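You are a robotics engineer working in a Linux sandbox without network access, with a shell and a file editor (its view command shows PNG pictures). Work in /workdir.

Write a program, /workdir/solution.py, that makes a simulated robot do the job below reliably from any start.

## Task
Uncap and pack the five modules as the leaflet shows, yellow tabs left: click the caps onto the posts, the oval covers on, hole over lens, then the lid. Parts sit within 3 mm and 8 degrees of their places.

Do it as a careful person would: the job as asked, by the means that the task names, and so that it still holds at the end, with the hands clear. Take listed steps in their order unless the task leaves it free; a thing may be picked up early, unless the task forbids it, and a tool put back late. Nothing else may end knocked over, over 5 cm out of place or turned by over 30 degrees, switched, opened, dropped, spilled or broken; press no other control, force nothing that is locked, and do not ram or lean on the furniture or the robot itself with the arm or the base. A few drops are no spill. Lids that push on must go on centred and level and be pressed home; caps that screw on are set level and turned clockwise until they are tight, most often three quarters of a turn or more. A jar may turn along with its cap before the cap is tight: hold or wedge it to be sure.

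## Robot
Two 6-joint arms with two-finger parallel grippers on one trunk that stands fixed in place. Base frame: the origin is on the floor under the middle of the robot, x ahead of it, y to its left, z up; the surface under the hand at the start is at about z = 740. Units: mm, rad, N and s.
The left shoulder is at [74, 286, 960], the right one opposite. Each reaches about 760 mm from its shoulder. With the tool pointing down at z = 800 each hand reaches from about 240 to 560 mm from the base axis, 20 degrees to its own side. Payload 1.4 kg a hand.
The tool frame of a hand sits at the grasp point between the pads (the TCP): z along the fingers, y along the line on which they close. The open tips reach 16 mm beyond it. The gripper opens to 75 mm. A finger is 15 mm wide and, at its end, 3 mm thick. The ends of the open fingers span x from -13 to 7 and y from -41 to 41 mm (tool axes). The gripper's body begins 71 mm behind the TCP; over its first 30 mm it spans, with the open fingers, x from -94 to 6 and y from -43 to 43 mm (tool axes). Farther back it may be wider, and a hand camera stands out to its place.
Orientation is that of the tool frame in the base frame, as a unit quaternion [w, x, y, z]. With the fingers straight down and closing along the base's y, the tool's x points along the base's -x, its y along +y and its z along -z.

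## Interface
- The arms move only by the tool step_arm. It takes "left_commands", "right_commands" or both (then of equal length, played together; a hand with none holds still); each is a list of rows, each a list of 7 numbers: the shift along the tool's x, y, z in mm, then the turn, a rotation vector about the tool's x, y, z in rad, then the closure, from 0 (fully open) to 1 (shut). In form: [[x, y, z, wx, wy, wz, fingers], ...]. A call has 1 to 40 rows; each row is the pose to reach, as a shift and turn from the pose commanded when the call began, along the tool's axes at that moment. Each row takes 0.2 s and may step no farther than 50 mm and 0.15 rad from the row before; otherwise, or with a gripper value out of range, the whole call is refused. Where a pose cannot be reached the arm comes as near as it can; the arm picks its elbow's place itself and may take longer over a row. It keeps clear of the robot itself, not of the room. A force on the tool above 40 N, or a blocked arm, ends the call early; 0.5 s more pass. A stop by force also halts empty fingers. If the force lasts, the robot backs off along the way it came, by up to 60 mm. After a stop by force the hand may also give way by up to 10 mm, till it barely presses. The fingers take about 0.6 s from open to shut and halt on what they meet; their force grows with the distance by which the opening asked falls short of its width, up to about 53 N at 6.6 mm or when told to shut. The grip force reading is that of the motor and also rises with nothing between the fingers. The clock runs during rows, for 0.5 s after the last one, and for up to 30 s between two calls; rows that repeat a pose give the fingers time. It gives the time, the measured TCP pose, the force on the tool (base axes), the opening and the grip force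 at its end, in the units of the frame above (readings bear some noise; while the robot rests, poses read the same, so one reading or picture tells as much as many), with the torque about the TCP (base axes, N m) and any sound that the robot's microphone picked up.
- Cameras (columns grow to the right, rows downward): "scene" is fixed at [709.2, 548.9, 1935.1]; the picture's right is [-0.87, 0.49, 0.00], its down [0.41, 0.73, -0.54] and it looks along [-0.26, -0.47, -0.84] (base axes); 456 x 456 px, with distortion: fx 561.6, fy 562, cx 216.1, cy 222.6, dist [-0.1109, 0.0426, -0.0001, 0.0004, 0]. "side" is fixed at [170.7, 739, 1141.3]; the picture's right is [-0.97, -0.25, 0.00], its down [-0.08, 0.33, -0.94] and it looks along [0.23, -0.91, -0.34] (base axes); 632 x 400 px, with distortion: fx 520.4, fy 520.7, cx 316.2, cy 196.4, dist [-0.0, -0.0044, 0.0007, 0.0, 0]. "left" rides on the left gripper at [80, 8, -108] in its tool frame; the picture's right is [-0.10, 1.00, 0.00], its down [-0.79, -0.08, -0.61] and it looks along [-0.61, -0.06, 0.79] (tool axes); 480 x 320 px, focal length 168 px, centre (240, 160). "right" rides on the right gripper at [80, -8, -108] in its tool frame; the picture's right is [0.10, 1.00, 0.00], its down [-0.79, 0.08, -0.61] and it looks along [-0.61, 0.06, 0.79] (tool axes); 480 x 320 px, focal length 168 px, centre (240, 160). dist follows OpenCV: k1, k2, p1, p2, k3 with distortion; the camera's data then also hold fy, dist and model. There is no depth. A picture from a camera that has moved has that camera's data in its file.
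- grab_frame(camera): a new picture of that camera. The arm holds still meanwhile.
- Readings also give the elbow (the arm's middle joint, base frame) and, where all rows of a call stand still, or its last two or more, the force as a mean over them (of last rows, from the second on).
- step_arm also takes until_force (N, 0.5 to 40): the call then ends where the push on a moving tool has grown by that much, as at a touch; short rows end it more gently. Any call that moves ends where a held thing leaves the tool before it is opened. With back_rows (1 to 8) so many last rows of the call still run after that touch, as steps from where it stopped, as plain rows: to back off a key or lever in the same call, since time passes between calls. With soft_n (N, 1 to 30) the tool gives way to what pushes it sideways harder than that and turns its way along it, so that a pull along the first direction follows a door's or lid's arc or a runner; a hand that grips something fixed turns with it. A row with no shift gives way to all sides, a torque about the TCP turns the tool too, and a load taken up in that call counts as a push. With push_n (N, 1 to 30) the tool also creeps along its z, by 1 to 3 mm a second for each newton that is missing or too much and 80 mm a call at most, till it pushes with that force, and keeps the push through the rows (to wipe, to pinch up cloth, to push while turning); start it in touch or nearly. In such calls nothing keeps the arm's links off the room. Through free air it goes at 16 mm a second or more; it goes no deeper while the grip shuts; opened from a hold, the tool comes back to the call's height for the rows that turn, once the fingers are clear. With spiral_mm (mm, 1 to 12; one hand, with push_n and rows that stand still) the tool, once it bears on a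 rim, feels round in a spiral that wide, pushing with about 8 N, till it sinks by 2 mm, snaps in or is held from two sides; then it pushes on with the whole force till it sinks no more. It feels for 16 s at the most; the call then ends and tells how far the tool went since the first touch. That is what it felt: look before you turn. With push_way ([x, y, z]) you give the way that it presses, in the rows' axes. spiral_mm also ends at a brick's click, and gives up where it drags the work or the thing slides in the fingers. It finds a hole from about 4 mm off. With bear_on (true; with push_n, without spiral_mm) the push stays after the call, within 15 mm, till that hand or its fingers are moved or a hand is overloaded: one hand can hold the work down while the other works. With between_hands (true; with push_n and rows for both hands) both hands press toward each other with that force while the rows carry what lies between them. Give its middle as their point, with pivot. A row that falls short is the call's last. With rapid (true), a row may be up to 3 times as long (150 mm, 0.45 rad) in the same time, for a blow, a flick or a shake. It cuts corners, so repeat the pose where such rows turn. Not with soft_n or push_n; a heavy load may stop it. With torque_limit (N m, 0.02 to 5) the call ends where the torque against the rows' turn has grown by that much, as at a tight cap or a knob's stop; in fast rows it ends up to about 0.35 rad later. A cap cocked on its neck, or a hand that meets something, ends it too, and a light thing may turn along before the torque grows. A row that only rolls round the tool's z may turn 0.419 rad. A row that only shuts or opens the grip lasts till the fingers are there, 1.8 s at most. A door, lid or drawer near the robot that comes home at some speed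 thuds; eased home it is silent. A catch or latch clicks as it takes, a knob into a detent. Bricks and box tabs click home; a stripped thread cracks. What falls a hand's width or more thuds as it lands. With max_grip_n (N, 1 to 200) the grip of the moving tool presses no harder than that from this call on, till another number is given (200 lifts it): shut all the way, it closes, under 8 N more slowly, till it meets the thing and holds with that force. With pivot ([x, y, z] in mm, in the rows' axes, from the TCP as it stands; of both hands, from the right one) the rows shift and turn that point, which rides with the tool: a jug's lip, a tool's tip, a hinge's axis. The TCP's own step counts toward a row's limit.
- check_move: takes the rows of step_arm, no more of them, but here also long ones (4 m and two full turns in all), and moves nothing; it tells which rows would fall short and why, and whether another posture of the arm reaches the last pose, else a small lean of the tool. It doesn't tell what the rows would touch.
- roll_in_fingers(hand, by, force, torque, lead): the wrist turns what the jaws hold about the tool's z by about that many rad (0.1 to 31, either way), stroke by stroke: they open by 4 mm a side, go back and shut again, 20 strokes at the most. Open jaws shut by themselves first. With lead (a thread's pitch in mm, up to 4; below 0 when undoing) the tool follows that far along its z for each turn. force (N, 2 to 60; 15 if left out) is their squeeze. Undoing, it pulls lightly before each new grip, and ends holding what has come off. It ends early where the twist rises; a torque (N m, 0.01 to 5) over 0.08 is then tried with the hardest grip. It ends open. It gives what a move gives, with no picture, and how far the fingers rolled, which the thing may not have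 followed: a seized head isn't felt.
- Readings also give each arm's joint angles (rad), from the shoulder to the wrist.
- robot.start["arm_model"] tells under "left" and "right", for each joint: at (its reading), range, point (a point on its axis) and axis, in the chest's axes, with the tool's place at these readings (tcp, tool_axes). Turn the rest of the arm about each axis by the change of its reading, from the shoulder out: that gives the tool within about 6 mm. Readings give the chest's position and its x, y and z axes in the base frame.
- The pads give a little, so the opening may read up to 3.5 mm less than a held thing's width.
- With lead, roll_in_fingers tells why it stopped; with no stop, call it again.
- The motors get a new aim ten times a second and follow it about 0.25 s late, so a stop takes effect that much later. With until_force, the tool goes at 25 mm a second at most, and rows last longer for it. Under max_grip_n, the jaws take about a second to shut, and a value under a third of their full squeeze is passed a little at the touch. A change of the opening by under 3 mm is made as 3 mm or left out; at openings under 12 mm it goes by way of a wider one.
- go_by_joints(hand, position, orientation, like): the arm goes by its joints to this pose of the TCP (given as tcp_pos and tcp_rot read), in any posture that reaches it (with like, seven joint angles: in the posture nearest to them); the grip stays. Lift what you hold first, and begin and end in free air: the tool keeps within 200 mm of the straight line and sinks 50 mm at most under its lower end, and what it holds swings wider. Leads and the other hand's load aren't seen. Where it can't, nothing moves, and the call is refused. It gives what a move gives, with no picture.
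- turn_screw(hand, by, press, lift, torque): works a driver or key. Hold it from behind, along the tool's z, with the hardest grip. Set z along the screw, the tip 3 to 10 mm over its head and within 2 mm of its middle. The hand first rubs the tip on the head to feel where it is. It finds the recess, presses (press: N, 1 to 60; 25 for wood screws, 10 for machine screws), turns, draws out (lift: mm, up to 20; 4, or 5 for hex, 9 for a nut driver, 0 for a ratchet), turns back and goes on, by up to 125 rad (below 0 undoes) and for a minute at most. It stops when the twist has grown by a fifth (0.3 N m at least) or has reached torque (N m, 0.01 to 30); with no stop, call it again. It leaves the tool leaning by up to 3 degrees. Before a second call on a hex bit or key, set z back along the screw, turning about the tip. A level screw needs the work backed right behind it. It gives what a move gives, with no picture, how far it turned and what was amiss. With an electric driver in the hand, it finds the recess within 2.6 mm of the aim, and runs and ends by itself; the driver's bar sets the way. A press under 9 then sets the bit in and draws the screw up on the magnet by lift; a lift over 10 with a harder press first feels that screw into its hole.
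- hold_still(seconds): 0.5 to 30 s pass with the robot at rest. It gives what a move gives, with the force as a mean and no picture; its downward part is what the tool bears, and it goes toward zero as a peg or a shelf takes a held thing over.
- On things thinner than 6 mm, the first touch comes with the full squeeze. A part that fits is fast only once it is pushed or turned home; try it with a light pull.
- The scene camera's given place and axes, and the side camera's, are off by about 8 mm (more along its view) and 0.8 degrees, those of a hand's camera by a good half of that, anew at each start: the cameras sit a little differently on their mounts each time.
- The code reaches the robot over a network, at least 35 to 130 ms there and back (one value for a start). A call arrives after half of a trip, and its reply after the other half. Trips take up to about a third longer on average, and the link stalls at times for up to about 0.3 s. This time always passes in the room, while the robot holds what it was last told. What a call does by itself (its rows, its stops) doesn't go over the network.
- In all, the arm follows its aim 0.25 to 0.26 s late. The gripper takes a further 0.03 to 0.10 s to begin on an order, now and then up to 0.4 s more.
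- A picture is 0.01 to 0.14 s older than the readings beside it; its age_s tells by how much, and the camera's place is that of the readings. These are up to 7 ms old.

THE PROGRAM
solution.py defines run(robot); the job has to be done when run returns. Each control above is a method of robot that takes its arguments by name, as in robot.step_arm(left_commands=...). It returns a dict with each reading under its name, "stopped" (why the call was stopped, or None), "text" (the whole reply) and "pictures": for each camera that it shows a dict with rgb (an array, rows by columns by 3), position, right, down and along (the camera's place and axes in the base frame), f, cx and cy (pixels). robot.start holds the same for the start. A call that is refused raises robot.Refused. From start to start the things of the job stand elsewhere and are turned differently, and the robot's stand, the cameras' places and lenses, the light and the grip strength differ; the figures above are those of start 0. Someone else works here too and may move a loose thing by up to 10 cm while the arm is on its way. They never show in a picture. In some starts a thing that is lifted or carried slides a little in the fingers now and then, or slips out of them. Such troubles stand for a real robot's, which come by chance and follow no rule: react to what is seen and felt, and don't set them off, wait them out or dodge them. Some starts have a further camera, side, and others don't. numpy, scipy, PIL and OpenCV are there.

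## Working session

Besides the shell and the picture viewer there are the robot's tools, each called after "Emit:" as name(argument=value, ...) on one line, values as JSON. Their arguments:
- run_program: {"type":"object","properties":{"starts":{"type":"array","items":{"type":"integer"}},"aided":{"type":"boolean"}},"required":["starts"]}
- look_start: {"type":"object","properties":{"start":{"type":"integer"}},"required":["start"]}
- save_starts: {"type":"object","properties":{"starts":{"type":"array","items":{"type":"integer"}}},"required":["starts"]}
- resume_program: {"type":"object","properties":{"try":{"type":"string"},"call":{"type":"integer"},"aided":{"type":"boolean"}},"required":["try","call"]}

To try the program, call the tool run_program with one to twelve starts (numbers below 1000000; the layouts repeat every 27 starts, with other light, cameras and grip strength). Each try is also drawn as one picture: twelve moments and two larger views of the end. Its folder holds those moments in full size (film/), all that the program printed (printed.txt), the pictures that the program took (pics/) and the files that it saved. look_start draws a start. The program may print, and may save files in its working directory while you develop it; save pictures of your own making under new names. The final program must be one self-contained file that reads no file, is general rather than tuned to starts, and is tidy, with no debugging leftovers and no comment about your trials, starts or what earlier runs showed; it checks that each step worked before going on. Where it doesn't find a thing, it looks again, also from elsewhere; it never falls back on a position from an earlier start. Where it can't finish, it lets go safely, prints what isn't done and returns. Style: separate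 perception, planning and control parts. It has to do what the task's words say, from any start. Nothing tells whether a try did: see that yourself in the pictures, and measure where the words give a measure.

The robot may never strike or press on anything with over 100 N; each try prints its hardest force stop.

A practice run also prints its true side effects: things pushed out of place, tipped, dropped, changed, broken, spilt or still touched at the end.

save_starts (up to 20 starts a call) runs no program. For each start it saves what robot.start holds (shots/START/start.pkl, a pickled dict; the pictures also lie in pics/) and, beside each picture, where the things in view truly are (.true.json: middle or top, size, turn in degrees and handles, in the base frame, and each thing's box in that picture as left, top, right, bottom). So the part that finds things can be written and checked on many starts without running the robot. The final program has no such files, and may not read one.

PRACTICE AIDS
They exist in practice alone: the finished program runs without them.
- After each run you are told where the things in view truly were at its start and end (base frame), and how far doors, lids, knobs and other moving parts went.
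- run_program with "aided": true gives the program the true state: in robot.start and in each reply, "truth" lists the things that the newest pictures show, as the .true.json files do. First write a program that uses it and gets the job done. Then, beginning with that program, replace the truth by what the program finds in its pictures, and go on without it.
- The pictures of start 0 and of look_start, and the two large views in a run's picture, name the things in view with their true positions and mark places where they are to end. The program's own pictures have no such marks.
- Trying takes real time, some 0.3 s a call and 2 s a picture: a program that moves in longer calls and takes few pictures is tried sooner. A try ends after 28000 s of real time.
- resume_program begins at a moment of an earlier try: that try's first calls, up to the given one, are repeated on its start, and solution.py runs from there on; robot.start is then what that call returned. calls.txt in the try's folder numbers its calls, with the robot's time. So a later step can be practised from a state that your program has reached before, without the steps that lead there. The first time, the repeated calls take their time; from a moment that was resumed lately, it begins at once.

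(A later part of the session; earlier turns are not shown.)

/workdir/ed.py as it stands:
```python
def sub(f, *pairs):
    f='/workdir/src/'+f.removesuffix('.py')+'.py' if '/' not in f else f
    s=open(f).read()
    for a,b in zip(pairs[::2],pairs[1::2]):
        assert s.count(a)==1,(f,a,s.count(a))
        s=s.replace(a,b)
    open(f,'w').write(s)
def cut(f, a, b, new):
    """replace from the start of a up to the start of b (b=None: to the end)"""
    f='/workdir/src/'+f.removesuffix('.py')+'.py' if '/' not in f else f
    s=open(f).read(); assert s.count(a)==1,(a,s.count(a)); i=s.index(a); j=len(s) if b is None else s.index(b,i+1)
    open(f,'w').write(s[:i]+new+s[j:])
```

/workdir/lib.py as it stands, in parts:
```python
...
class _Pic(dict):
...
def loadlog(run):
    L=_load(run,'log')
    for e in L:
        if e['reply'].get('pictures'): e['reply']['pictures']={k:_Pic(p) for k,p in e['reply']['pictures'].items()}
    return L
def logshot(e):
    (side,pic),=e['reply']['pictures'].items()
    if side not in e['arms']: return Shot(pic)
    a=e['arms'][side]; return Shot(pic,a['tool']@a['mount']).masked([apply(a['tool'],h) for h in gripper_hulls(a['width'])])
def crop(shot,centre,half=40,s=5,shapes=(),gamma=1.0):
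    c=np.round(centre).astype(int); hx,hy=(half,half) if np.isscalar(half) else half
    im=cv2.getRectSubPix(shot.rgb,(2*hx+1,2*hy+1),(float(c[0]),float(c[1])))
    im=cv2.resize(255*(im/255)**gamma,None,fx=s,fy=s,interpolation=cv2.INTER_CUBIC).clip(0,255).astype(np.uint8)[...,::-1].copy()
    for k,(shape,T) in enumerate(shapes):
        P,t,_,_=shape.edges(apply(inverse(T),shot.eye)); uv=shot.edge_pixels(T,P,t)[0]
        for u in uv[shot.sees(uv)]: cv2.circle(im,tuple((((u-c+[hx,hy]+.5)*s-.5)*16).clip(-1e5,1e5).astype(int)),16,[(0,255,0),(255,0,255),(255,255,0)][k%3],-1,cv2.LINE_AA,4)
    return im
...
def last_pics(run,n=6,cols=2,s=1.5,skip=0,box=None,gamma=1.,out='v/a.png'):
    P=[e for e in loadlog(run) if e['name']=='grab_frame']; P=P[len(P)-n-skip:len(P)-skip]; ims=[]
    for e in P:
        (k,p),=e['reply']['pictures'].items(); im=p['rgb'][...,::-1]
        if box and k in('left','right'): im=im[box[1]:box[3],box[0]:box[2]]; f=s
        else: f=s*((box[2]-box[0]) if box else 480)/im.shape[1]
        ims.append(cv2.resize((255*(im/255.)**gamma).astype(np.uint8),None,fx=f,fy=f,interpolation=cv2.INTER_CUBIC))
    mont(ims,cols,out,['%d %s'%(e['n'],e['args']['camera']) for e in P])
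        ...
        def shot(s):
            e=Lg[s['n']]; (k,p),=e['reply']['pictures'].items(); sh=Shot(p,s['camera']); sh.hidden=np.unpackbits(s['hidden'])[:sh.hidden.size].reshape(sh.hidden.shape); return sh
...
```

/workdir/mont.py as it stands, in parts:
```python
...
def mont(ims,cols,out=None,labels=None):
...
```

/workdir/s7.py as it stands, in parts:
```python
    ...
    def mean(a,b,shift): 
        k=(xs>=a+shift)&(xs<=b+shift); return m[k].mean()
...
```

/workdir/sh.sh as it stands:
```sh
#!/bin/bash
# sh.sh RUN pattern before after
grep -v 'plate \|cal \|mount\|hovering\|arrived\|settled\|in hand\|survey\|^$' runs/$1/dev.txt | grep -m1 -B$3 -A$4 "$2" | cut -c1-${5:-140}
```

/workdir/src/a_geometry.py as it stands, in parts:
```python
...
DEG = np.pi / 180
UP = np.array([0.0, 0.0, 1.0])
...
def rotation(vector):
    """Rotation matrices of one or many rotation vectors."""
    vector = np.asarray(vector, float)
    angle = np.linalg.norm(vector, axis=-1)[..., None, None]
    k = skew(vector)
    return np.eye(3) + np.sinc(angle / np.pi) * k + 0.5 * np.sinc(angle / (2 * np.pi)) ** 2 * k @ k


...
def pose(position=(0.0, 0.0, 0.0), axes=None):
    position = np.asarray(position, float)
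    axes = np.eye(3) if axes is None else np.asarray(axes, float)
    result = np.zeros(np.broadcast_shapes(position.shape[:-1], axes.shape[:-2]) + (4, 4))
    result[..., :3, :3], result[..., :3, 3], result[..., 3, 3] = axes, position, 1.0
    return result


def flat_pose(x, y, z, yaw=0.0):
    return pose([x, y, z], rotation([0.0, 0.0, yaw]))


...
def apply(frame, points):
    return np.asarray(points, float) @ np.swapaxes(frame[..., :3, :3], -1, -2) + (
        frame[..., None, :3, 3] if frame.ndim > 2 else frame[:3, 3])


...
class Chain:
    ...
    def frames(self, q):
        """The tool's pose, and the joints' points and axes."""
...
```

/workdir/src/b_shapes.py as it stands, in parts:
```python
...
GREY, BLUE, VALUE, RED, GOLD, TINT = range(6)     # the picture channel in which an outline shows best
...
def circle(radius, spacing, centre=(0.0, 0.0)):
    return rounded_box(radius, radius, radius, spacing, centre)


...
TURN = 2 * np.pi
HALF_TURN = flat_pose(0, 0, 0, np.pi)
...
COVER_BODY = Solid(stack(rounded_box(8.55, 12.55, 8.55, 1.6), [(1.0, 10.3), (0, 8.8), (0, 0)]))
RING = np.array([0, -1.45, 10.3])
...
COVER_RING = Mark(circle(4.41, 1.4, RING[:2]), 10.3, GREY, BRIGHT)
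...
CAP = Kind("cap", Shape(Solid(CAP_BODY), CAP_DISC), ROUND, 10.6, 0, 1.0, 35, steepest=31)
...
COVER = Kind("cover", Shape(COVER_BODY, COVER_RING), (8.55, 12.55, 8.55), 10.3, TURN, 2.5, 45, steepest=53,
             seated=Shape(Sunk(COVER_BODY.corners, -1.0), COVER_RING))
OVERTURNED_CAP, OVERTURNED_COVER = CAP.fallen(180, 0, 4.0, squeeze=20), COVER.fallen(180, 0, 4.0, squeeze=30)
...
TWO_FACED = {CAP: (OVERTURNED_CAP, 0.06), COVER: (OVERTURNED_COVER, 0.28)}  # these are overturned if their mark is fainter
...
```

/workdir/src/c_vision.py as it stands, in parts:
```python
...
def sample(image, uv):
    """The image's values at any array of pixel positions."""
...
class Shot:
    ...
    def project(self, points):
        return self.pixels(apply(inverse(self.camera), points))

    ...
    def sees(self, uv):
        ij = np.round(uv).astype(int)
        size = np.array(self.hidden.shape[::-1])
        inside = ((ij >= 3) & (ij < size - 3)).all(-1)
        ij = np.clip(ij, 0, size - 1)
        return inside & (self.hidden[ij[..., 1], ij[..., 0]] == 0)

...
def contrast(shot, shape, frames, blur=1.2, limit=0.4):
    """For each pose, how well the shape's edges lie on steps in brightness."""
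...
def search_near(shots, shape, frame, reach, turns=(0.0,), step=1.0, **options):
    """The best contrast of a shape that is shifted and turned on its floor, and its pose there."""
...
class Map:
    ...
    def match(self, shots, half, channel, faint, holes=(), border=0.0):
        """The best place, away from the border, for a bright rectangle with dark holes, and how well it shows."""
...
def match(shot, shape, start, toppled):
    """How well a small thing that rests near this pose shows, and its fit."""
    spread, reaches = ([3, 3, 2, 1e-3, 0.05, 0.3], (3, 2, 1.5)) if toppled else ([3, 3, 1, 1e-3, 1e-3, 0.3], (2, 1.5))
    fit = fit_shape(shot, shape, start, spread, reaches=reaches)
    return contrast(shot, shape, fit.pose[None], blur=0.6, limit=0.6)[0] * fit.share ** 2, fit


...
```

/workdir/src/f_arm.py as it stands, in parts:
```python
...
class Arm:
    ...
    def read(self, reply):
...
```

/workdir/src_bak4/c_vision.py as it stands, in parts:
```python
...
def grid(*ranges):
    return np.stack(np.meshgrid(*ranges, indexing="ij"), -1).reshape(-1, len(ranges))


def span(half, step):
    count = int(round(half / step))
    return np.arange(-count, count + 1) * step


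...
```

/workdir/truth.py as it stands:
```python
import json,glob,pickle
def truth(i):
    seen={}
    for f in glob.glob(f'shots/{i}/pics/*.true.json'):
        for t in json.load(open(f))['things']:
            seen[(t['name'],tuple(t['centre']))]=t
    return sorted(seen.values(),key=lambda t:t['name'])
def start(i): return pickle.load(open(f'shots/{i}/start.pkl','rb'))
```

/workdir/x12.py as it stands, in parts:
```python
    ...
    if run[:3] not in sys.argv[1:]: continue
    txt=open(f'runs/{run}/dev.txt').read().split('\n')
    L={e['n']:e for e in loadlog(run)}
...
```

```bash
cd /workdir; grep -n "TWO_FACED" -B1 -A2 src/b_shapes.py src/d_scene.py | head -30 | cut -c1-170; grep -n "^COVER\b\|^COVER_\|^OVERTURNED\|^FLIPPED" -A3 src/b_shapes.py | cut -c1-170; grep -n "def contrast" -A16 src/c_vision.py; cat > x34.py <<'E'
from lib import *
L=loadlog('065_start838'); ims=[]
for e in L:
    if e['n'] in (903,973,975,977,999,1003,1007,1011,1015,1017,1057,1064):
        s=logshot(e); T=[t for t in e['reply']['truth'] if t['name'].startswith('oval') and t['centre'][2]<750]
        t=min(T,key=lambda t:np.linalg.norm(np.array(t['centre'])-s.eye))
        im=crop(s,s.project(np.array(t['centre'],float)),22,6,gamma=.7); cv2.putText(im,str(e['n']),(5,20),0,.7,(0,255,255),2); ims.append(im)
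mont(ims,4,'v/a.png')
E
python x34.py
```

```text
src/b_shapes.py-335-           CAPPED.fallen(180, 0, 12.0, marks=[CONTACTS]), MODULE.fallen(180, 0, 11.0, marks=[CONTACTS]))
src/b_shapes.py:336:TWO_FACED = {CAP: (OVERTURNED_CAP, 0.06), COVER: (OVERTURNED_COVER, 0.28)}  # these are overturned if their mark is fainter
src/b_shapes.py-337-BLISTER = Kind("blister", Shape(FLANGE, *POCKET_RIMS), (89.3, 21.95, 0.0), 12.0, np.pi, 5.5, 15, steepest=36)
src/b_shapes.py-338-LID = Kind("lid", Mark(rounded_box(91.5, 24.0, 0, 4.0), 19.2, GREY, BRIGHT), (92.0, 24.4, 0.0), 19.2, np.pi, 4.0, 20,
--
src/d_scene.py-364-        """A thing with the outline of this kind near the frame, this high above the floor, or None."""
src/d_scene.py:365:        shape, toppled = kind.shape.parts[0] if kind in TWO_FACED else kind.shape, kind in TOPPLED
src/d_scene.py-366-        period, step = (kind.period, 12 * DEG) if toppled else (np.pi * bool(kind.period), 20 * DEG)
src/d_scene.py-367-        turns = np.arange(0, period + 1e-3, step)
--
src/d_scene.py-377-            return None
src/d_scene.py:378:        if kind in TWO_FACED:
src/d_scene.py-379-            marks = [contrast(shot, kind.shape.parts[1], np.array([fit.pose, fit.pose @ HALF_TURN]), 0.6, 1.0)
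src/d_scene.py-380-                     for shot, fit in zip(shots, fits)]
src/d_scene.py:381:            kind = TWO_FACED[kind][0] if np.max(marks) < TWO_FACED[kind][1] else kind
src/d_scene.py-382-        thing = Thing(kind, fits[best].pose, score=score)
src/d_scene.py-383-        thing.find_front(shots[best])
315:COVER_BODY = Solid(stack(rounded_box(8.55, 12.55, 8.55, 1.6), [(1.0, 10.3), (0, 8.8), (0, 0)]))
316-RING = np.array([0, -1.45, 10.3])
317-HOLE, BESIDE_HOLE = grid(span(1, 1), [6.2], [10.3]), grid([-4.05, 4.05], [5.05], [10.3])
318:COVER_RING = Mark(circle(4.41, 1.4, RING[:2]), 10.3, GREY, BRIGHT)
319-FLANGE = Mark(rounded_box(89.3, 21.95, 0, 6.0), 12, GREY, BRIGHT)
320-POCKETS = [flat_pose(POCKET_PITCH * k, 0, POCKET_FLOOR, np.pi) for k in range(-2, 3)]
321-POCKET_RIMS = [Mark(rounded_box(POCKET_HALF, POCKET_HALF, 8.2, 4.0, frame[:2, 3]), 12, GREY, DARK) for frame in POCKETS]
--
329:COVER = Kind("cover", Shape(COVER_BODY, COVER_RING), (8.55, 12.55, 8.55), 10.3, TURN, 2.5, 45, steepest=53,
330-             seated=Shape(Sunk(COVER_BODY.corners, -1.0), COVER_RING))
331:OVERTURNED_CAP, OVERTURNED_COVER = CAP.fallen(180, 0, 4.0, squeeze=20), COVER.fallen(180, 0, 4.0, squeeze=30)
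332-TOPPLED = (CAP.fallen(90, 4, 5.0), COVER.fallen(90, 5, 2.5),
333-           CAPPED.fallen(90, 6, 5.0, parts=[Solid(MODULE_BASE), Solid(CAP_BODY + CAP_ON_MODULE * UP), CAPPED.shape.parts[1]]),
334-           *(MODULE.fallen(angle, 5, 5.0, roll) for angle, roll in ((90, 0), (90, 45), (90, 90), (90, 135), (105, 90), (122, 0))),
122:def contrast(shot, shape, frames, blur=1.2, limit=0.4):
123-    """For each pose, how well the shape's edges lie on steps in brightness."""
124-    eye = apply(inverse(frames[len(frames) // 2]), shot.eye)
125-    (points, tangents, channel, polarity), scores = shape.edges(eye), []
126-    for first in range(0, len(frames), 1000):
127-        uv, normals, _ = shot.edge_pixels(frames[first:first + 1000], points, tangents)
128-        steps = np.zeros(uv.shape[:2], np.float32)
129-        for k in np.unique(channel):
130-            image = shot.smooth(k, blur)
131-            here, stride = uv[:, channel == k], normals[:, channel == k] * 1.3 * blur
132-            steps[:, channel == k] = sample(image, here + stride) - sample(image, here - stride)
133-        steps = np.clip(np.where(polarity == EITHER, np.abs(steps), steps * polarity), -limit, limit)
134-        seen = shot.sees(uv)
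135-        scores.append((steps * seen).sum(1) / np.maximum(seen.sum(1), 0.5 * len(points) + 1))
136-    return np.concatenate(scores)
137-
138-
```

View /workdir/v/a.png

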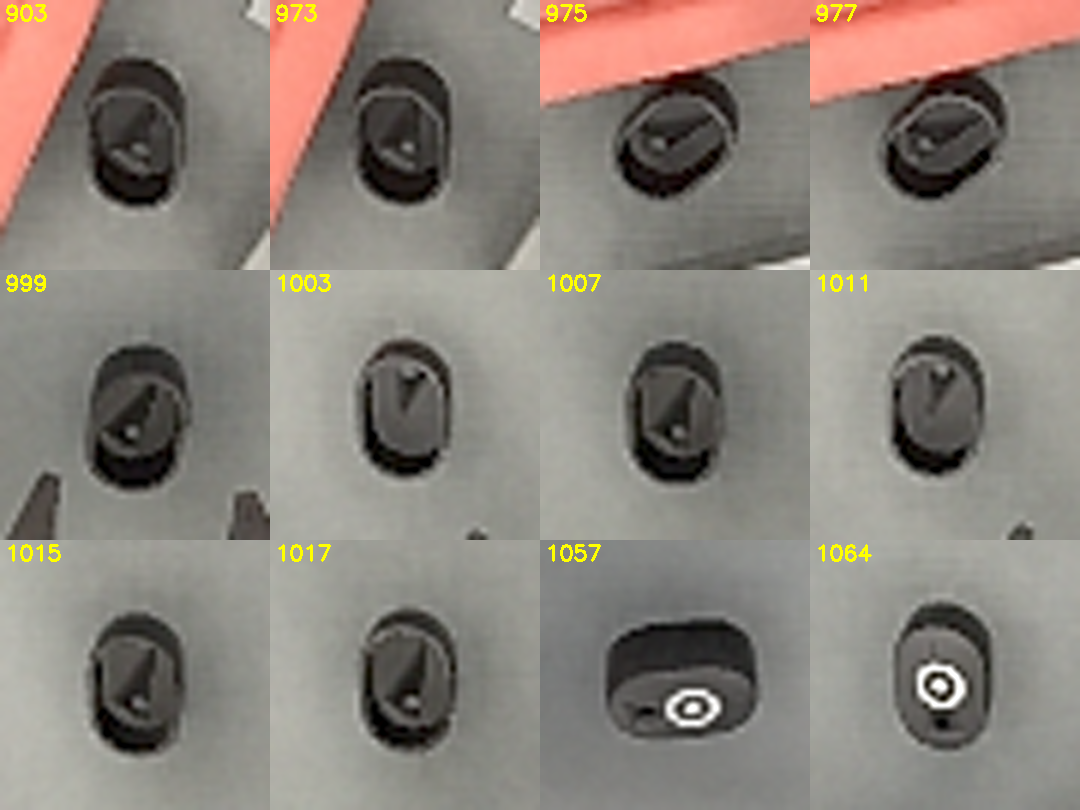

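```bash
cd /workdir; grep -n "^def match" -A12 src/*.py | cut -c1-170; grep -n "class Mark" -A22 src/b_shapes.py; grep -n "channels" src/c_vision.py | head -5; grep -n "def find_front" -A22 src/d_scene.py; grep -l "recognise overturned cover" runs/*/dev.txt | tr '\n' ' '
cat > x35.py <<'E'
from lib import *
import re,os
from multiprocessing import Pool
def f(d):
    run=os.path.basename(d); out=[]
    try: L={e['n']:e for e in loadlog(run)}
    except Exception: return out
    for line in open(d+'/dev.txt'):
        m=re.match(r'\s+(\d+) recognise (overturned cover|cover) \[(.*?)\] yaw (-?\d+)',line)
        if not m or int(m[1]) not in L: continue
        e=L[int(m[1])]; p=np.array(m[3].split(),float)
        T=[t for t in e['reply'].get('truth',[]) if t['name'].startswith('oval') and np.linalg.norm(np.array(t['centre'][:2])-p[:2])<8]
        if not T or not e['reply'].get('pictures') or 20<T[0]['tilt']<160: continue
        s=logshot(e); sc,fit=match(s,COVER_BODY,flat_pose(*p,int(m[4])*DEG),False)
        c=s.project(apply(fit.pose,[0,0,5]))
        fr=np.array([fit.pose,fit.pose@HALF_TURN])
        old=contrast(s,COVER_RING,fr,.6,1.).max()
        a=np.arange(16)*TURN/16; u=np.column_stack([np.cos(a),np.sin(a),0*a]); img=s.channels[GREY]
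        feats=[]
        for F in fr:
            for dx,dy in grid(span(.6,.6),span(.6,.6)):
                val=[sample(img,s.project(apply(F,RING+[dx,dy,0]+r*u))) for r in (3.6,6.0)]
                st=val[0]-val[1]; feats.append([np.quantile(st,.2),np.median(st),np.mean(st)])
        out.append((run,int(m[1]),T[0]['tilt']>90,old,np.max(feats,0),np.linalg.norm(s.eye-p)))
    return out
ds=[os.path.dirname(x) for x in sorted(glob.glob('runs/0[4-6]*/dev.txt'))]
ds=[d for d in ds if 'recognise overturned cover' in open(d+'/dev.txt').read() or d.split('/')[1][:3] in('057','060','065')]
with Pool(4) as p: R=sum(p.map(f,ds),[])
pickle.dump(R,open('ring.pkl','wb'))
for cls in (False,True):
    X=np.array([[r[3],*r[4]] for r in R if r[2]==cls]); print(cls,len(X)); print(np.quantile(X,[0,.01,.05,.5,.95,.99,1],axis=0).T)
E
timeout 560 python x35.py
```

```text
src/c_vision.py:339:def match(shot, shape, start, toppled):
src/c_vision.py-340-    """How well a small thing that rests near this pose shows, and its fit."""
src/c_vision.py-341-    spread, reaches = ([3, 3, 2, 1e-3, 0.05, 0.3], (3, 2, 1.5)) if toppled else ([3, 3, 1, 1e-3, 1e-3, 0.3], (2, 1.5))
src/c_vision.py-342-    fit = fit_shape(shot, shape, start, spread, reaches=reaches)
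src/c_vision.py-343-    return contrast(shot, shape, fit.pose[None], blur=0.6, limit=0.6)[0] * fit.share ** 2, fit
src/c_vision.py-344-
src/c_vision.py-345-
src/c_vision.py-346-def tab_turn(shot, frame):
src/c_vision.py-347-    """By how much a module's pose has to be turned for the yellow tab to be where it shows; None if it does not."""
src/c_vision.py-348-    turns = np.arange(-np.pi, np.pi, 2 * DEG)
src/c_vision.py-349-    frames = frame @ pose(axes=rotation(turns[:, None] * UP))
src/c_vision.py-350-    points = apply(frames, TAB + grid([-0.3], span(3, 1.5), [-1.5, -0.5, 0.5]))
src/c_vision.py-351-    uv, rays = shot.project(points), shot.eye - points.mean(1)
84:class Mark(Rim):
85-    """A flat outline, which shows only on the side that it faces."""
86-
87-    def __init__(self, line, height, channel, polarity, facing=1):
88-        super().__init__(line, height, height, channel, polarity)
89-        self.facing = facing
90-
91-    def outline(self, eye):
92-        points, tangents = super().outline(eye)
93-        keep = self.facing * (eye[2] - self.high) > 0.25 * np.linalg.norm(points - eye, axis=1)
94-        return points[keep], self.facing * tangents[keep]
95-
96-
97-class Solid(Part):
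98-    """A convex body; its outline is the hull of its corners as seen from the eye."""
99-
100-    def __init__(self, corners, count=44, channel=VALUE, polarity=DARK):
101-        self.corners, self.count = np.reshape(corners, (-1, 3)), count
102-        self.channel, self.polarity = channel, polarity
103-
104-    def flatten(self, eye, points):
105-        ahead = self.corners.mean(0) - eye
106-        right = np.cross(ahead, [0.31, 0.53, 0.79])
44:        self.channels = [light.mean(2), blue.copy(), light.max(2), red - green, green - blue + 0.005,
51:            self.blurred[channel, blur] = cv2.GaussianBlur(np.log(shade(self.channels[channel]) + 15), (0, 0), blur)
184:            offset[pick], height[pick] = find_edges(shot.channels[k], uv[pick], normals[pick], reach, polarity[pick])
210:        return np.median(sample(shot.channels[TINT], shot.project(apply(frame, points))), axis=1)
332:        image, seen = self.lay(shot, shade(shot.channels[VALUE]))
104:    def find_front(self, shot, least=0.0):
105-        """Turn the pose of a module or a cover if the thing proves to face another way."""
106-        turn = tab_turn(shot, self.pose) if self.kind is MODULE else None
107-        if turn is not None:
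108-            self.front = 1.0
109-        elif self.kind is COVER:
110-            self.front += ring_evidence(shot, self.pose)
111-            turn, self.front = np.pi * (self.front < 0), abs(self.front)
112-        if turn is not None and abs(turn) > least:
113-            spin = np.kron(np.eye(2), rotation(turn * UP))
114-            self.pose, self.covariance = self.pose @ flat_pose(0, 0, 0, turn), spin.T @ self.covariance @ spin
115-
116-
117-class Scene:
118-    """The fixtures and the things on the bench."""
119-
120-    def __init__(self):
121-        self.plate, self.leaflet, self.things, self.trays = None, None, [], []
122-        self.strangers = []     # the room taken by what has turned up where nothing was known to be
123-
124-    def missing(self):
125-        """The kinds of which not all have been found."""
126-        count = collections.Counter(thing.kind.upright for thing in self.things)
runs/043_start1/dev.txt runs/044_start16/dev.txt runs/045_start1/dev.txt runs/049_start549/dev.txt runs/054_start1097/dev.txt runs/055_start568/dev.txt runs/056_start595/dev.txt runs/057_start596/dev.txt runs/057_start622/dev.txt runs/058_start623/dev.txt runs/058_start731/dev.txt runs/065_start838/dev.txt False 426
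[[-0.12  0.39  0.45  0.72  0.91  0.96  0.99]
 [-0.04  0.11  0.2   0.47  0.84  0.92  0.95]
 [-0.    0.16  0.23  0.56  0.93  0.98  1.01]
 [ 0.09  0.15  0.23  0.54  0.91  0.97  0.97]]
True 26
[[-0.01  0.03  0.13  0.24  0.33  0.34  0.34]
 [-0.01 -0.01 -0.01  0.    0.    0.    0.01]
 [ 0.    0.    0.    0.01  0.02  0.02  0.02]
 [ 0.    0.    0.    0.01  0.01  0.03  0.03]]
```

```bash
cd /workdir; grep -n "^def ring_evidence" -A14 src/c_vision.py; sed -i 's/img=s.channels\[GREY\]/img=s.smooth(GREY,.6)/' x35.py; cat >> x35.py <<'E'
for r in sorted([r for r in R if not r[2]],key=lambda r:r[4][1])[:6]: print(r)
for r in sorted([r for r in R if r[2]],key=lambda r:-r[4][1])[:4]: print(r)
E
timeout 560 python x35.py
```

```text
400:def ring_evidence(shot, frame):
401-    """Above zero if a cover's white ring, which lies off its middle, is where the pose has it; below if opposite."""
402-    outline = fit_shape(shot, COVER_BODY, frame, [2, 2, 1, 1e-3, 1e-3, 0.1], reaches=(2, 1.5))
403-    rings = contrast(shot, COVER_RING, np.array([outline.pose, outline.pose @ HALF_TURN]), blur=0.6, limit=1.0)
404-    return (rings[0] - rings[1]) * outline.share
405-
False 426
[[-0.12  0.39  0.45  0.72  0.91  0.96  0.99]
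 [-0.23  0.35  0.59  0.86  1.06  1.12  1.16]
 [-0.08  0.57  0.75  0.98  1.19  1.24  1.31]
 [-0.06  0.57  0.72  0.98  1.16  1.2   1.3 ]]
True 26
[[-0.01  0.03  0.13  0.24  0.33  0.34  0.34]
 [-0.17 -0.17 -0.14  0.04  0.15  0.18  0.19]
 [ 0.06  0.09  0.15  0.31  0.45  0.46  0.47]
 [ 0.07  0.09  0.18  0.3   0.43  0.48  0.49]]
('058_start623', 92, False, np.float64(-0.12262567281723022), array([-0.23, -0.08, -0.06], dtype=float32), np.float64(170.36910395059323))
('058_start623', 63, False, np.float64(0.11670243740081787), array([-0.2 ,  0.11,  0.22], dtype=float32), np.float64(180.75441514960343))
('065_start857', 1078, False, np.float64(0.377933406829834), array([0.3 , 0.48, 0.44], dtype=float32), np.float64(159.94248295408406))
('060_start826', 1082, False, np.float64(0.38289632797241213), array([0.36, 0.51, 0.52], dtype=float32), np.float64(152.40363360924712))
('065_start862', 1079, False, np.float64(0.4899051904678345), array([0.43, 0.55, 0.63], dtype=float32), np.float64(152.89297757157456))
('065_start845', 1058, False, np.float64(0.5657776594161987), array([0.34, 0.62, 0.56], dtype=float32), np.float64(151.7772841415916))
('065_start838', 1003, True, np.float64(0.3411169409751892), array([0.01, 0.47, 0.49], dtype=float32), np.float64(210.17184302037052))
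('065_start838', 977, True, np.float64(0.33003805875778197), array([0.04, 0.45, 0.36], dtype=float32), np.float64(205.76786840611902))
('065_start838', 975, True, np.float64(0.3185867667198181), array([0.07, 0.43, 0.33], dtype=float32), np.float64(208.57791948286848))
('043_start1', 1173, True, np.float64(0.24081228971481322), array([-0.02,  0.43,  0.36], dtype=float32), np.float64(202.07013615243523))
```

```bash
cd /workdir; cat > x36.py <<'E'
from lib import *
import re,os
from multiprocessing import Pool
def shine(shot, frames):
    circles=RING+np.array([circle(r,r*TURN/16)[0] for r in (3.6,6.0)]) if False else None
    a=np.arange(16)*TURN/16; u=np.column_stack([np.cos(a),np.sin(a),0*a])
    fr=(frames[:,None]@pose(grid(span(.6,.6),span(.6,.6),[0]))).reshape(-1,4,4)
    inner,outer=(sample(shot.channels[GREY],shot.project(apply(fr,RING+r*u))) for r in (3.6,6.0))
    return np.median(inner-outer,axis=1).max()
def f(d):
    run=os.path.basename(d); out=[]
    L=loadlog(run)
    for e in L[:110]:
        if e['name']!='grab_frame' or not e['arms'] or list(e['reply']['pictures'])[0] not in('left','right'): continue
        s=logshot(e)
        for t in e['reply'].get('truth',[]):
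            if not t['name'].startswith('oval'): continue
            c=np.array(t['centre'],float); dist=np.linalg.norm(c-s.eye)
            if dist>520 or not s.sees(s.project(c)[None]).all(): continue
            F=flat_pose(*c[:2],c[2]-5.15,t['yaw']*DEG)
            F=search_near([s],COVER_BODY,F,14,np.array([0.]),1.5,blur=.8)[1]
            sc,fit=match(s,COVER_BODY,F,False)
            if sc<.12 or fit.share<.72: continue
            fr=np.array([fit.pose,fit.pose@HALF_TURN])
            out.append((run,e['n'],t['tilt']>90,contrast(s,COVER_RING,fr,.6,1.).max(),shine(s,fr),dist))
    return out
ds=[os.path.dirname(x) for x in sorted(glob.glob('runs/0[4-6]*/dev.txt'))]
ds=[d for d in ds if int(d.split('start')[1].split('_')[0])%27==1 or d.split('/')[1][:3] in('057','060','065')]
with Pool(4) as p: R=sum(p.map(f,ds),[])
for lo,hi in((0,280),(280,380),(380,520)):
  for cls in (False,True):
    X=np.array([r[3:5] for r in R if r[2]==cls and lo<r[5]<hi]); print(lo,cls,len(X))
    if len(X): print(np.quantile(X,[0,.01,.05,.2,.5,.95,1],axis=0).T)
E
timeout 560 python x36.py
```

```text
0 False 501
[[0.   0.22 0.42 0.5  0.65 0.96 0.99]
 [0.03 0.14 0.23 0.4  0.63 0.98 1.05]]
0 True 18
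[[-0.15 -0.15 -0.13 -0.11 -0.02  0.06  0.07]
 [ 0.    0.    0.    0.    0.    0.    0.  ]]
280 False 892
[[-0.17  0.    0.32  0.44  0.57  0.84  0.97]
 [-0.03  0.08  0.19  0.28  0.42  0.86  1.04]]
280 True 71
[[-0.47 -0.47 -0.47 -0.39 -0.27  0.41  0.47]
 [-0.   -0.   -0.   -0.    0.    0.01  0.02]]
380 False 908
[[0.   0.02 0.16 0.27 0.44 0.76 0.92]
 [0.02 0.03 0.05 0.12 0.25 0.61 0.89]]
380 True 19
[[-0.47 -0.46 -0.45 -0.2  -0.07  0.22  0.24]
 [-0.02 -0.01 -0.   -0.    0.    0.01  0.01]]
```

```bash
cd /workdir; grep -n "^def circle" -A8 src/b_shapes.py; cat > ed22.py <<'E'
from ed import *
sub('b_shapes', """TWO_FACED = {CAP: (OVERTURNED_CAP, 0.06), COVER: (OVERTURNED_COVER, 0.28)}  # these are overturned if their mark is fainter
""", """TWO_FACED = {CAP: OVERTURNED_CAP, COVER: OVERTURNED_COVER}      # these have the same outline either way up
""")
sub('d_scene', """        if kind in TWO_FACED:
            marks = [contrast(shot, kind.shape.parts[1], np.array([fit.pose, fit.pose @ HALF_TURN]), 0.6, 1.0)
                     for shot, fit in zip(shots, fits)]
            kind = TWO_FACED[kind][0] if np.max(marks) < TWO_FACED[kind][1] else kind
""", """        if kind in TWO_FACED and not any(face_up(shot, kind, fit.pose) for shot, fit in zip(shots, fits)):
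            kind = TWO_FACED[kind]
""")
sub('c_vision', """def ring_evidence(shot, frame):
""", """def face_up(shot, kind, frame):
    \"\"\"Whether a cap shows its top, or a cover its white ring, rather than its hollow side.\"\"\"
    frames = np.array([frame, frame @ HALF_TURN])
    if kind is CAP:
        return contrast(shot, kind.shape.parts[1], frames, 0.6, 1.0).max() >= 0.06
    frames = (frames[:, None] @ pose(grid(span(0.6, 0.6), span(0.6, 0.6), [0]))).reshape(-1, 4, 4)
    spokes = rotation(np.outer(np.arange(16) * TURN / 16, UP))[:, :, 0]
    ring, around = (sample(shot.channels[GREY], shot.project(apply(frames, RING + radius * spokes))) for radius in (3.6, 6.0))
    return np.median(ring - around, axis=1).max() > 0.04


def ring_evidence(shot, frame):
""")
E
python ed22.py; grep -n "TWO_FACED" src/*.py | cut -c1-140; cat > x37.py <<'E'
from lib import *
L={e['n']:e for e in loadlog('065_start838')}
for n,p,y in ((975,[470.2,-268.3,740],113),(1003,[349.3,-362.5,741],163),(1011,[350.1,-362.4,741],164),(1057,[316.8,-38.7,742],40),(1064,[315.9,-38.5,742],41)):
    s=logshot(L[n]); print(n,face_up(s,COVER,match(s,COVER_BODY,flat_pose(*p,y*DEG),False)[1].pose))
E
python x37.py; ./sh.sh 065_start850 "no way into" 45 2 | grep -v "plate\|checkpoint" | cut -c1-170 | head -90
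```

```text
29:def circle(radius, spacing, centre=(0.0, 0.0)):
30-    return rounded_box(radius, radius, radius, spacing, centre)
31-
32-
33-def polygon(corners, spacing):
34-    points, normals = [], []
35-    for a, b in zip(np.array(corners), np.roll(corners, -1, axis=0)):
36-        length = np.linalg.norm(b - a)
37-        count = max(1, int(round(length / spacing)))
src/b_shapes.py:336:TWO_FACED = {CAP: OVERTURNED_CAP, COVER: OVERTURNED_COVER}      # these have the same outline either way up
src/d_scene.py:365:        shape, toppled = kind.shape.parts[0] if kind in TWO_FACED else kind.shape, kind in TOPPLED
src/d_scene.py:378:        if kind in TWO_FACED and not any(face_up(shot, kind, fit.pose) for shot, fit in zip(shots, fits)):
src/d_scene.py:379:            kind = TWO_FACED[kind]
975 False
1003 False
1011 False
1057 True
1064 True
    903 held cover [448.4  32.7 772.3] yaw -93 err [ 4.2  0.7 -0.6] yaw -0.7 front 1.89
    DIP cover [-1.6 -1.6] calls 12 [-1.5  1.9  1.2 -8.7 -0.6  0.1] 3.1 true [-1  2 17] yaw -92 -93 tilt 15 2 mod [446  30 761]
    905 held cover [448.4  32.7 781.2] yaw -93 err [ 4.2  0.7 -0.7] yaw -0.7 front 1.89
    907 held cover [450.6  33.3 780. ] yaw -93 err [ 4.4  0.2 -0.9] yaw -0.7 front 1.89
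    914 held cover [450.3  30.4 775.2] yaw -93 err [ 4.1  0.4 -0.7] yaw -1.1 front 1.89
    918 held cover [450.5  32.3 776.7] yaw -93 err [ 4.2  0.3 -0.2] yaw -0.9 front 1.89
    922 held cover [449.9  31.3 776.4] yaw -93 err [ 4.7  0.3 -0.5] yaw -0.9 front 1.89
    924 held cover [451.   32.3 777.6] yaw -93 err [ 4.8  0.3 -0.3] yaw -0.9 front 1.89
    926 held cover [451.6  31.9 777.4] yaw -93 err [ 4.4  0.9 -0.6] yaw -1.0 front 1.89
    933 held cover [449.7  31.  772.4] yaw -93 err [ 4.5  1.  -0.5] yaw -1.0 front 1.89
    DIP cover [0.  1.6] calls 29 [-0.8  0.7  1.3 -9.4 -0.7 -0.2] 3.3 true [ 0  0 17] yaw -92 -93 tilt 15 2 mod [446  30 761]
    935 held cover [451.4  32.1 782.9] yaw -93 err [ 4.1  1.1 -1. ] yaw -1.1 front 1.89
    937 held cover [452.   33.2 781.5] yaw -93 err [ 4.7  1.1 -0.4] yaw -0.8 front 1.89
    939 held cover [449.7  30.3 776.5] yaw -93 err [ 4.5  0.2 -0.4] yaw -0.8 front 1.89
    946 held cover [452.4  33.7 778.6] yaw -93 err [ 4.2  0.6 -1.3] yaw -0.7 front 1.89
    951 held cover [451.2  31.8 776.4] yaw -93 err [ 4.   0.7 -1.5] yaw -0.9 front 1.89
    958 held cover [448.4  29.9 773.7] yaw -93 err [ 4.3  0.9 -1.3] yaw -0.8 front 1.89
    960 held cover [447.5  29.2 774.5] yaw -93 err [ 4.4  1.2 -0.4] yaw -0.8 front 1.89
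    963 held cover [449.6  30.4 772.7] yaw -93 err [ 4.5  0.4 -1.2] yaw -0.9 front 1.89
    DIP cover [1.6 1.6] calls 29 [ 0.2  0.2  1.5 -9.3 -0.4 -0.1] 3.6 true [ 0 -1 18] yaw -92 -93 tilt 15 3 mod [446  31 761]
    966 inspect True 751.0 module [447.   30.9 751. ] yaw -94 err [ 1.   0.9 -0. ] yaw -0.8 front 1.00
    968 held cover [444.1  32.9 786.2] yaw -93 err [ 4.9  0.9 -0.7] yaw -1.1 front 1.89
    970 held cover [450.7  34.  776.7] yaw -94 err [ 4.5  0.9 -0.2] yaw -0.7 front 1.89
    977 held cover [449.8  31.9 777.1] yaw -94 err [ 4.6  0.9 -0.8] yaw -0.8 front 1.89
    979 held cover [450.1  32.  772.5] yaw -94 err [ 3.9  1.  -1.4] yaw -0.9 front 1.89
    DIP cover [-1.6  1.6] calls 12 [-1.5  1.7  1.3 -9.3 -0.3 -0.1] 3.3 true [ 1  1 18] yaw -93 -93 tilt 16 3 mod [446  30 761]
    981 held cover [447.   29.3 775.6] yaw -94 err [ 3.9  0.3 -0.3] yaw -0.9 front 1.89
    985 held cover [447.2  32.9 778.6] yaw -94 err [ 4.  -0.1 -0.3] yaw -0.6 front 1.89
    992 held cover [446.6  32.2 777.8] yaw -94 err [ 4.5  0.2 -1.1] yaw -0.7 front 1.89
    994 held cover [445.7  31.  772.7] yaw -94 err [ 4.6  0.1 -0.2] yaw -0.7 front 1.89
    DIP cover [ 0.  -3.2] calls 14 [ -0.5   0.6   1.5 -10.5  -1.3   0.1] 3.8 true [-3  1 17] yaw -93 -94 tilt 17 1 mod [445  30 761]
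    996 held cover [443.6  29.3 778.4] yaw -94 err [ 4.6  0.4 -0.6] yaw -0.7 front 1.89
    998 held cover [448.1  31.  780.2] yaw -94 err [ 5.  -0.1 -0.7] yaw -0.7 front 1.89
    1003 held cover [447.7  30.  776. ] yaw -94 err [ 4.6 -0.  -1. ] yaw -0.8 front 1.89
    1005 held cover [447.4  29.  772.3] yaw -94 err [ 4.3 -0.  -0.7] yaw -0.9 front 1.89
    DIP cover [3.2 0. ] calls 10 [ -0.2   0.9   1.1 -10.2  -0.6  -0.1] 3.3 true [-1  0 17] yaw -93 -94 tilt 15 2 mod [445  29 761]
    1008 inspect True 751.0 module [446.6  30.3 751. ] yaw -94 err [ 1.6  1.3 -0. ] yaw 0.2 front 1.00
    1010 held cover [442.3  31.  785.7] yaw -93 err [ 4.1 -0.  -0.2] yaw -1.3 front 1.89
    1012 held cover [445.4  33.  776.2] yaw -93 err [ 4.2  1.  -0.7] yaw -0.5 front 1.89
    1019 held cover [448.7  36.2 778.9] yaw -94 err [ 4.5  1.1 -1. ] yaw -0.5 front 1.89
    1021 held cover [447.5  32.4 776.6] yaw -94 err [ 4.3  0.4 -0.4] yaw -0.7 front 1.89
    1024 held cover [448.6  31.6 776.7] yaw -94 err [ 4.4  0.6 -0.2] yaw -0.8 front 1.89
    1030 held cover [448.9  32.5 777.7] yaw -94 err [ 4.7  0.5 -0.2] yaw -0.8 front 1.89
    1032 held cover [450.2  33.3 772.8] yaw -94 err [ 3.   0.2 -1.1] yaw -0.9 front 1.89
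    DIP cover [-3.2  0. ] calls 23 [-2.8  2.8  1.7 -8.8 -0.2 -0.1] 3.6 true [ 1  3 16] yaw -93 -93 tilt 14 11 mod [447  30 763]
TROUBLE the cover finds no way into its seat
    1039 held cover [354.8  76.2 763.6] yaw 40 err [-3.2  5.3  1.7] yaw -1.3 front 1.89
```

```bash
cd /workdir; grep "plan cover\|DIP cover\|TROUBLE\|foot \|DOWN cover\|closed 1[67]\|inspect.*module" runs/065_start850/dev.txt | awk '/plan cover/{f=1} f' | cut -c1-150 | head -64; sed -n 402,460p src/g_skills.py
```

```text
  plan cover right cost 0.9 final True lean 30 askew 0 open 29.1 [445.84  -3.   762.98]
    closed 16.7 expected 17.1
    foot [ 0.93  0.09 -0.53] tips 1.5 [-4.3 -1.   9.2]
    769 inspect True 751.0 module [444.6  -1.1 751. ] yaw -93 err [ 1.6  1.9 -0. ] yaw 0.2 front 1.00
    DIP cover [0. 0.] calls 14 [  1.5  -1.7  -6.  -10.6  -0.9   0.3] -3.7 true [0 0 9] yaw -93 -95 tilt 9 1 mod [443  -4 761]
    DOWN cover [-1.7 -0.4 -0.1  0.5  0.1  0.3] 0.0 1
  plan cover right cost 1.3 final True lean 38 askew 0 open 29.1 [445.72  30.6  762.98]
    closed 16.7 expected 17.1
    foot [ 5.17  0.52 -2.02] tips 1.1 [-3.5 -1.   9.1]
    812 inspect True 751.0 module [445.5  30.4 751. ] yaw -92 err [ 1.5  1.4 -0. ] yaw 0.2 front 1.00
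    DIP cover [0. 0.] calls 16 [  0.3   1.7  -0.5 -10.7  -0.5  -0.1] 1.9 true [-1  0 15] yaw -92 -92 tilt 9 5 mod [445  29 762]
    DIP cover [0. 0.] calls 23 [-0.1  1.7  0.  -8.4 -0.7 -0.4] 1.8 true [-1  0 15] yaw -92 -93 tilt 7 3 mod [446  29 762]
    DIP cover [ 1.6 -1.6] calls 33 [-1.7  1.   1.  -8.1 -0.4  0.3] 2.8 true [-2  1 17] yaw -91 -93 tilt 13 2 mod [446  30 761]
    890 inspect True 751.0 module [447.7  31.6 751. ] yaw -93 err [ 1.7  1.6 -0. ] yaw 0.2 front 1.00
    DIP cover [-1.6 -1.6] calls 12 [-1.5  1.9  1.2 -8.7 -0.6  0.1] 3.1 true [-1  2 17] yaw -92 -93 tilt 15 2 mod [446  30 761]
    DIP cover [0.  1.6] calls 29 [-0.8  0.7  1.3 -9.4 -0.7 -0.2] 3.3 true [ 0  0 17] yaw -92 -93 tilt 15 2 mod [446  30 761]
    DIP cover [1.6 1.6] calls 29 [ 0.2  0.2  1.5 -9.3 -0.4 -0.1] 3.6 true [ 0 -1 18] yaw -92 -93 tilt 15 3 mod [446  31 761]
    966 inspect True 751.0 module [447.   30.9 751. ] yaw -94 err [ 1.   0.9 -0. ] yaw -0.8 front 1.00
    DIP cover [-1.6  1.6] calls 12 [-1.5  1.7  1.3 -9.3 -0.3 -0.1] 3.3 true [ 1  1 18] yaw -93 -93 tilt 16 3 mod [446  30 761]
    DIP cover [ 0.  -3.2] calls 14 [ -0.5   0.6   1.5 -10.5  -1.3   0.1] 3.8 true [-3  1 17] yaw -93 -94 tilt 17 1 mod [445  30 761]
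    DIP cover [3.2 0. ] calls 10 [ -0.2   0.9   1.1 -10.2  -0.6  -0.1] 3.3 true [-1  0 17] yaw -93 -94 tilt 15 2 mod [445  29 761]
    1008 inspect True 751.0 module [446.6  30.3 751. ] yaw -94 err [ 1.6  1.3 -0. ] yaw 0.2 front 1.00
    DIP cover [-3.2  0. ] calls 23 [-2.8  2.8  1.7 -8.8 -0.2 -0.1] 3.6 true [ 1  3 16] yaw -93 -93 tilt 14 11 mod [447  30 763]
TROUBLE the cover finds no way into its seat
  plan cover right cost 2.2 final False lean 8 askew -30 open 33.1 [355. -40. 740.]
  plan cover left cost 0.4 final True lean 15 askew 0 open 29.1 [445.47  97.8  762.98]
    closed 16.7 expected 17.3
    foot [-0.09  0.01  0.09] tips 2.7 [-0.1  1.1  7.7]
    1090 inspect True 751.0 module [444.4  97.6 751. ] yaw -93 err [ 0.4 -0.4 -0. ] yaw -1.8 front 1.00
    DIP cover [0. 0.] calls 7 [ -0.3  -0.8  -5.8 -10.2   0.4   0.2] -3.6 true [1 0 9] yaw -93 -93 tilt 10 1 mod [443  98 761]
    DOWN cover [-1.9 -1.2 -0.7  0.5  0.3  0.2] -0.6 1
  plan cover right cost 2.8 final False lean 38 askew 15 open 31.2 [355. -40. 740.]
  plan cover left cost 0.4 final True lean 15 askew 0 open 29.1 [445.6   64.2  762.98]
    closed 16.7 expected 17.1
    foot [ 1.1  -0.1  -1.07] tips 2.2 [-2.   0.7  9.9]
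    1156 inspect True 751.0 module [444.6  64.5 751. ] yaw -94 err [ 0.6 -0.5 -0. ] yaw -2.8 front 1.00
    DIP cover [0. 0.] calls 12 [-0.1 -0.2 -3.1 -9.7  0.5 -0. ] -0.9 true [ 0  0 11] yaw -94 -92 tilt 10 1 mod [443  65 762]
    DOWN cover [-0.7  1.  -0.8  0.8  0.2  0.3] -0.6 1
  plan cover right cost 5.7 final False lean 45 askew -90 open 37.1 [355. -40. 740.]
  plan cover right cost 0.9 final True lean 22 askew 0 open 29.1 [445.97 -36.6  762.98]
    closed 16.9 expected 17.1
    foot [ 1.71  0.15 -1.24] tips 1.8 [-0.3  1.   9.4]
    1225 inspect True 751.0 module [445.2 -34.5 751. ] yaw -90 err [ 2.2  1.5 -0. ] yaw 0.2 front 1.00
    DIP cover [0. 0.] calls 9 [ 0.5 -0.4 -5.5 -9.7 -0.7  0. ] -3.4 true [0 0 9] yaw -90 -93 tilt 9 0 mod [443 -37 761]
    DOWN cover [-1.6 -0.3 -0.8  0.8  0.7 -0.1] -0.6 1
  plan cover right cost 1.4 final True lean 38 askew 0 open 29.1 [445.72  30.6  762.98]
    closed 16.7 expected 17.2
    foot [ 5.35  0.44 -2.25] tips 3.5 [-3.7 -2.7  8.6]
    1266 inspect True 751.0 module [445.9  30.9 751. ] yaw -95 err [ 0.9  0.9 -0. ] yaw -0.8 front 1.00
    DIP cover [0. 0.] calls 12 [-0.8  0.4 -0.3 -9.7 -0.7  0.1] 1.8 true [-3  0 17] yaw -96 -94 tilt 9 3 mod [445  30 761]
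    DIP cover [0. 0.] calls 16 [ -0.8   0.3   0.3 -10.1  -1.5  -0. ] 2.5 true [-3  0 17] yaw -96 -94 tilt 10 1 mod [445  30 761]
    DIP cover [ 1.6 -1.6] calls 30 [-1.2  0.7 -0.1 -9.  -0.2 -0.2] 1.9 true [-3  0 17] yaw -96 -94 tilt 9 2 mod [445  30 761]
    1330 inspect True 751.0 module [445.9  30.5 751. ] yaw -94 err [ 0.9  1.5 -0. ] yaw 0.2 front 1.00
    DIP cover [-1.6 -1.6] calls 11 [-1.   1.5  0.  -9.3 -0.5 -0.3] 2.1 true [-3  1 17] yaw -95 -94 tilt 9 2 mod [446  30 761]
    DIP cover [0.  1.6] calls 10 [-1.5  0.2  0.1 -9.8 -0.7 -0. ] 2.3 true [ 0  1 16] yaw -94 -94 tilt 9 3 mod [446  30 762]
    DIP cover [1.6 1.6] calls 9 [ -0.9   0.3   0.2 -10.5  -1.2  -0.1] 2.5 true [ 0  0 16] yaw -94 -94 tilt 10 3 mod [446  30 762]
    1366 inspect True 751.0 module [446.4  30.6 751. ] yaw -94 err [ 1.4  0.6 -0. ] yaw 0.2 front 1.00
    DIP cover [-1.6  1.6] calls 12 [-0.5  1.3 -0.1 -9.2 -0.5 -0.2] 1.9 true [-1  0 16] yaw -95 -94 tilt 9 4 mod [446  30 762]
    DIP cover [ 0.  -3.2] calls 6 [-0.6  1.5 -0.1 -9.6 -1.2 -0.1] 1.9 true [-2  0 17] yaw -95 -95 tilt 9 1 mod [446  30 761]
    DIP cover [3.2 0. ] calls 19 [ 0.1  0.5 -0.  -9.9 -1.9 -0.1] 2.2 true [-2 -1 16] yaw -94 -94 tilt 10 2 mod [444  32 761]
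    1409 inspect True 751.0 module [445.1  32.3 751. ] yaw -95 err [ 1.1  1.3 -0. ] yaw -0.8 front 1.00
    DIP cover [-3.2  0. ] calls 27 [-0.1  2.6 -0.3 -9.  -0.4 -0.5] 1.7 true [ 0  0 15] yaw -96 -95 tilt 9 5 mod [445  31 762]
TROUBLE the cover finds no way into its seat
  plan cover right cost 1.3 final True lean 38 askew 0 open 29.1 [445.72  30.6  762.98]
        thing = arm.load
        self.travel(arm, self.holding(arm, spot, 12))
        self.check_load(arm)
        self.move(arm, self.holding(arm, spot, -6), 15)
        ray = thing.place - self.look(arm).eye
        error = ray * (spot[2, 3] - thing.place[2]) / ray[2]
        dbg('    foot', error, 'tips %.1f' % (hand_points(arm.tool, arm.width)[:, 2].min() - spot[2, 3]), arm.force)  # DEV
        if np.linalg.norm(error) < 6:
            arm.load_pose = inverse(arm.tool) @ shifted(thing.pose, error)
        self.move(arm, raised(arm.tool, 26), 40, 0)

    def take_aim(self, arm, goal, aside, below):
        """Hold the load square, where a dip will take it into the mouth of its seat; gives that mouth.

        A module below it is loose in its pocket, so its place is taken from every new picture.
        """
        kind, seating, mouth = arm.load.kind, SEATINGS[arm.load.kind], goal
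        tilt, gap = hook(kind, inverse(arm.load_pose)), 6.0 if kind is COVER else 4.5
        for attempt in range(7):
            shot = self.check_load(arm)
            if below:
                tracked = track_tab(shot, below.pose)
                below.pose = below.pose if tracked is None else tracked
                goal = raised(below.pose, COVER_ON_MODULE)
            mouth, point = raised(goal, seating.entry) @ pose([*(aside * seating.leeway), 0]), arm.load_pose[:3, 3]
            start = self.holding(arm, shifted(mouth, -gap * arm.downward(point)) @ tilt)
            if not arm.reaches(start):
                raise Trouble(f"the {arm.side} hand cannot hold the {kind.name} square to its seat")
            if np.linalg.norm((start - arm.tool)[:3, 3]) > 4.5:
                self.move(arm, raised(start, 1), 30)
                continue
            square = arm.settle(start, 1.0, 4, (0.12, 0.12, 0.12, *np.repeat(seating.squareness, (2, 1))))
            if arm.aim_dip(point, mouth, gap, seating.leeway) and (square or attempt > 3):
                break
        return mouth

    def work_in(self, arm, goal, below=None):
        """Dip the load gently into its seat, or a little beside that if it does not go in, and push it down."""
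        thing, seating, clicks = arm.load, SEATINGS[arm.load.kind], self.link.clicks
        for attempt, aside in enumerate(FEELING):
            if attempt == 0 or below and attempt % 3 == 0:
                if below:
                    self.check_seat(arm, below)
                over = raised(below.pose, COVER_ON_MODULE) if below else goal
                self.travel(arm, self.holding(arm, over @ hook(thing.kind, inverse(arm.load_pose)), seating.entry + 18))
            n = _logged.n  # DEV
            mouth = self.take_aim(arm, goal, aside, below)
            checkpoint(self, arm=arm.side, goal=goal) if not aside.any() else 0  # DEV
            arm.dip(arm.load_pose[:3, 3], mouth[2, 3] - (5.5 if thing.kind is COVER else 4.0))
            if self.link.clicks > clicks:
                return
            self.check_load(arm)
            dbg('    DIP', thing.kind.name, aside, 'calls', _logged.n - n, (pose_step(inverse(mouth) @ thing.pose) / [1, 1, 1, DEG, DEG, DEG]).round(1), '%.1f' % (thing.footing - mouth[2, 3]), pair(thing.place) if below else '')  # DEV
            if thing.footing < mouth[2, 3] - seating.inside and self.push_in(arm, goal):
                return
            self.move(arm, raised(arm.tool, max(mouth[2, 3] - thing.place[2], 0) + 6), 20)
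        raise Trouble(f"the {thing.kind.name} finds no way into its seat")

    def push_in(self, arm, goal):
```

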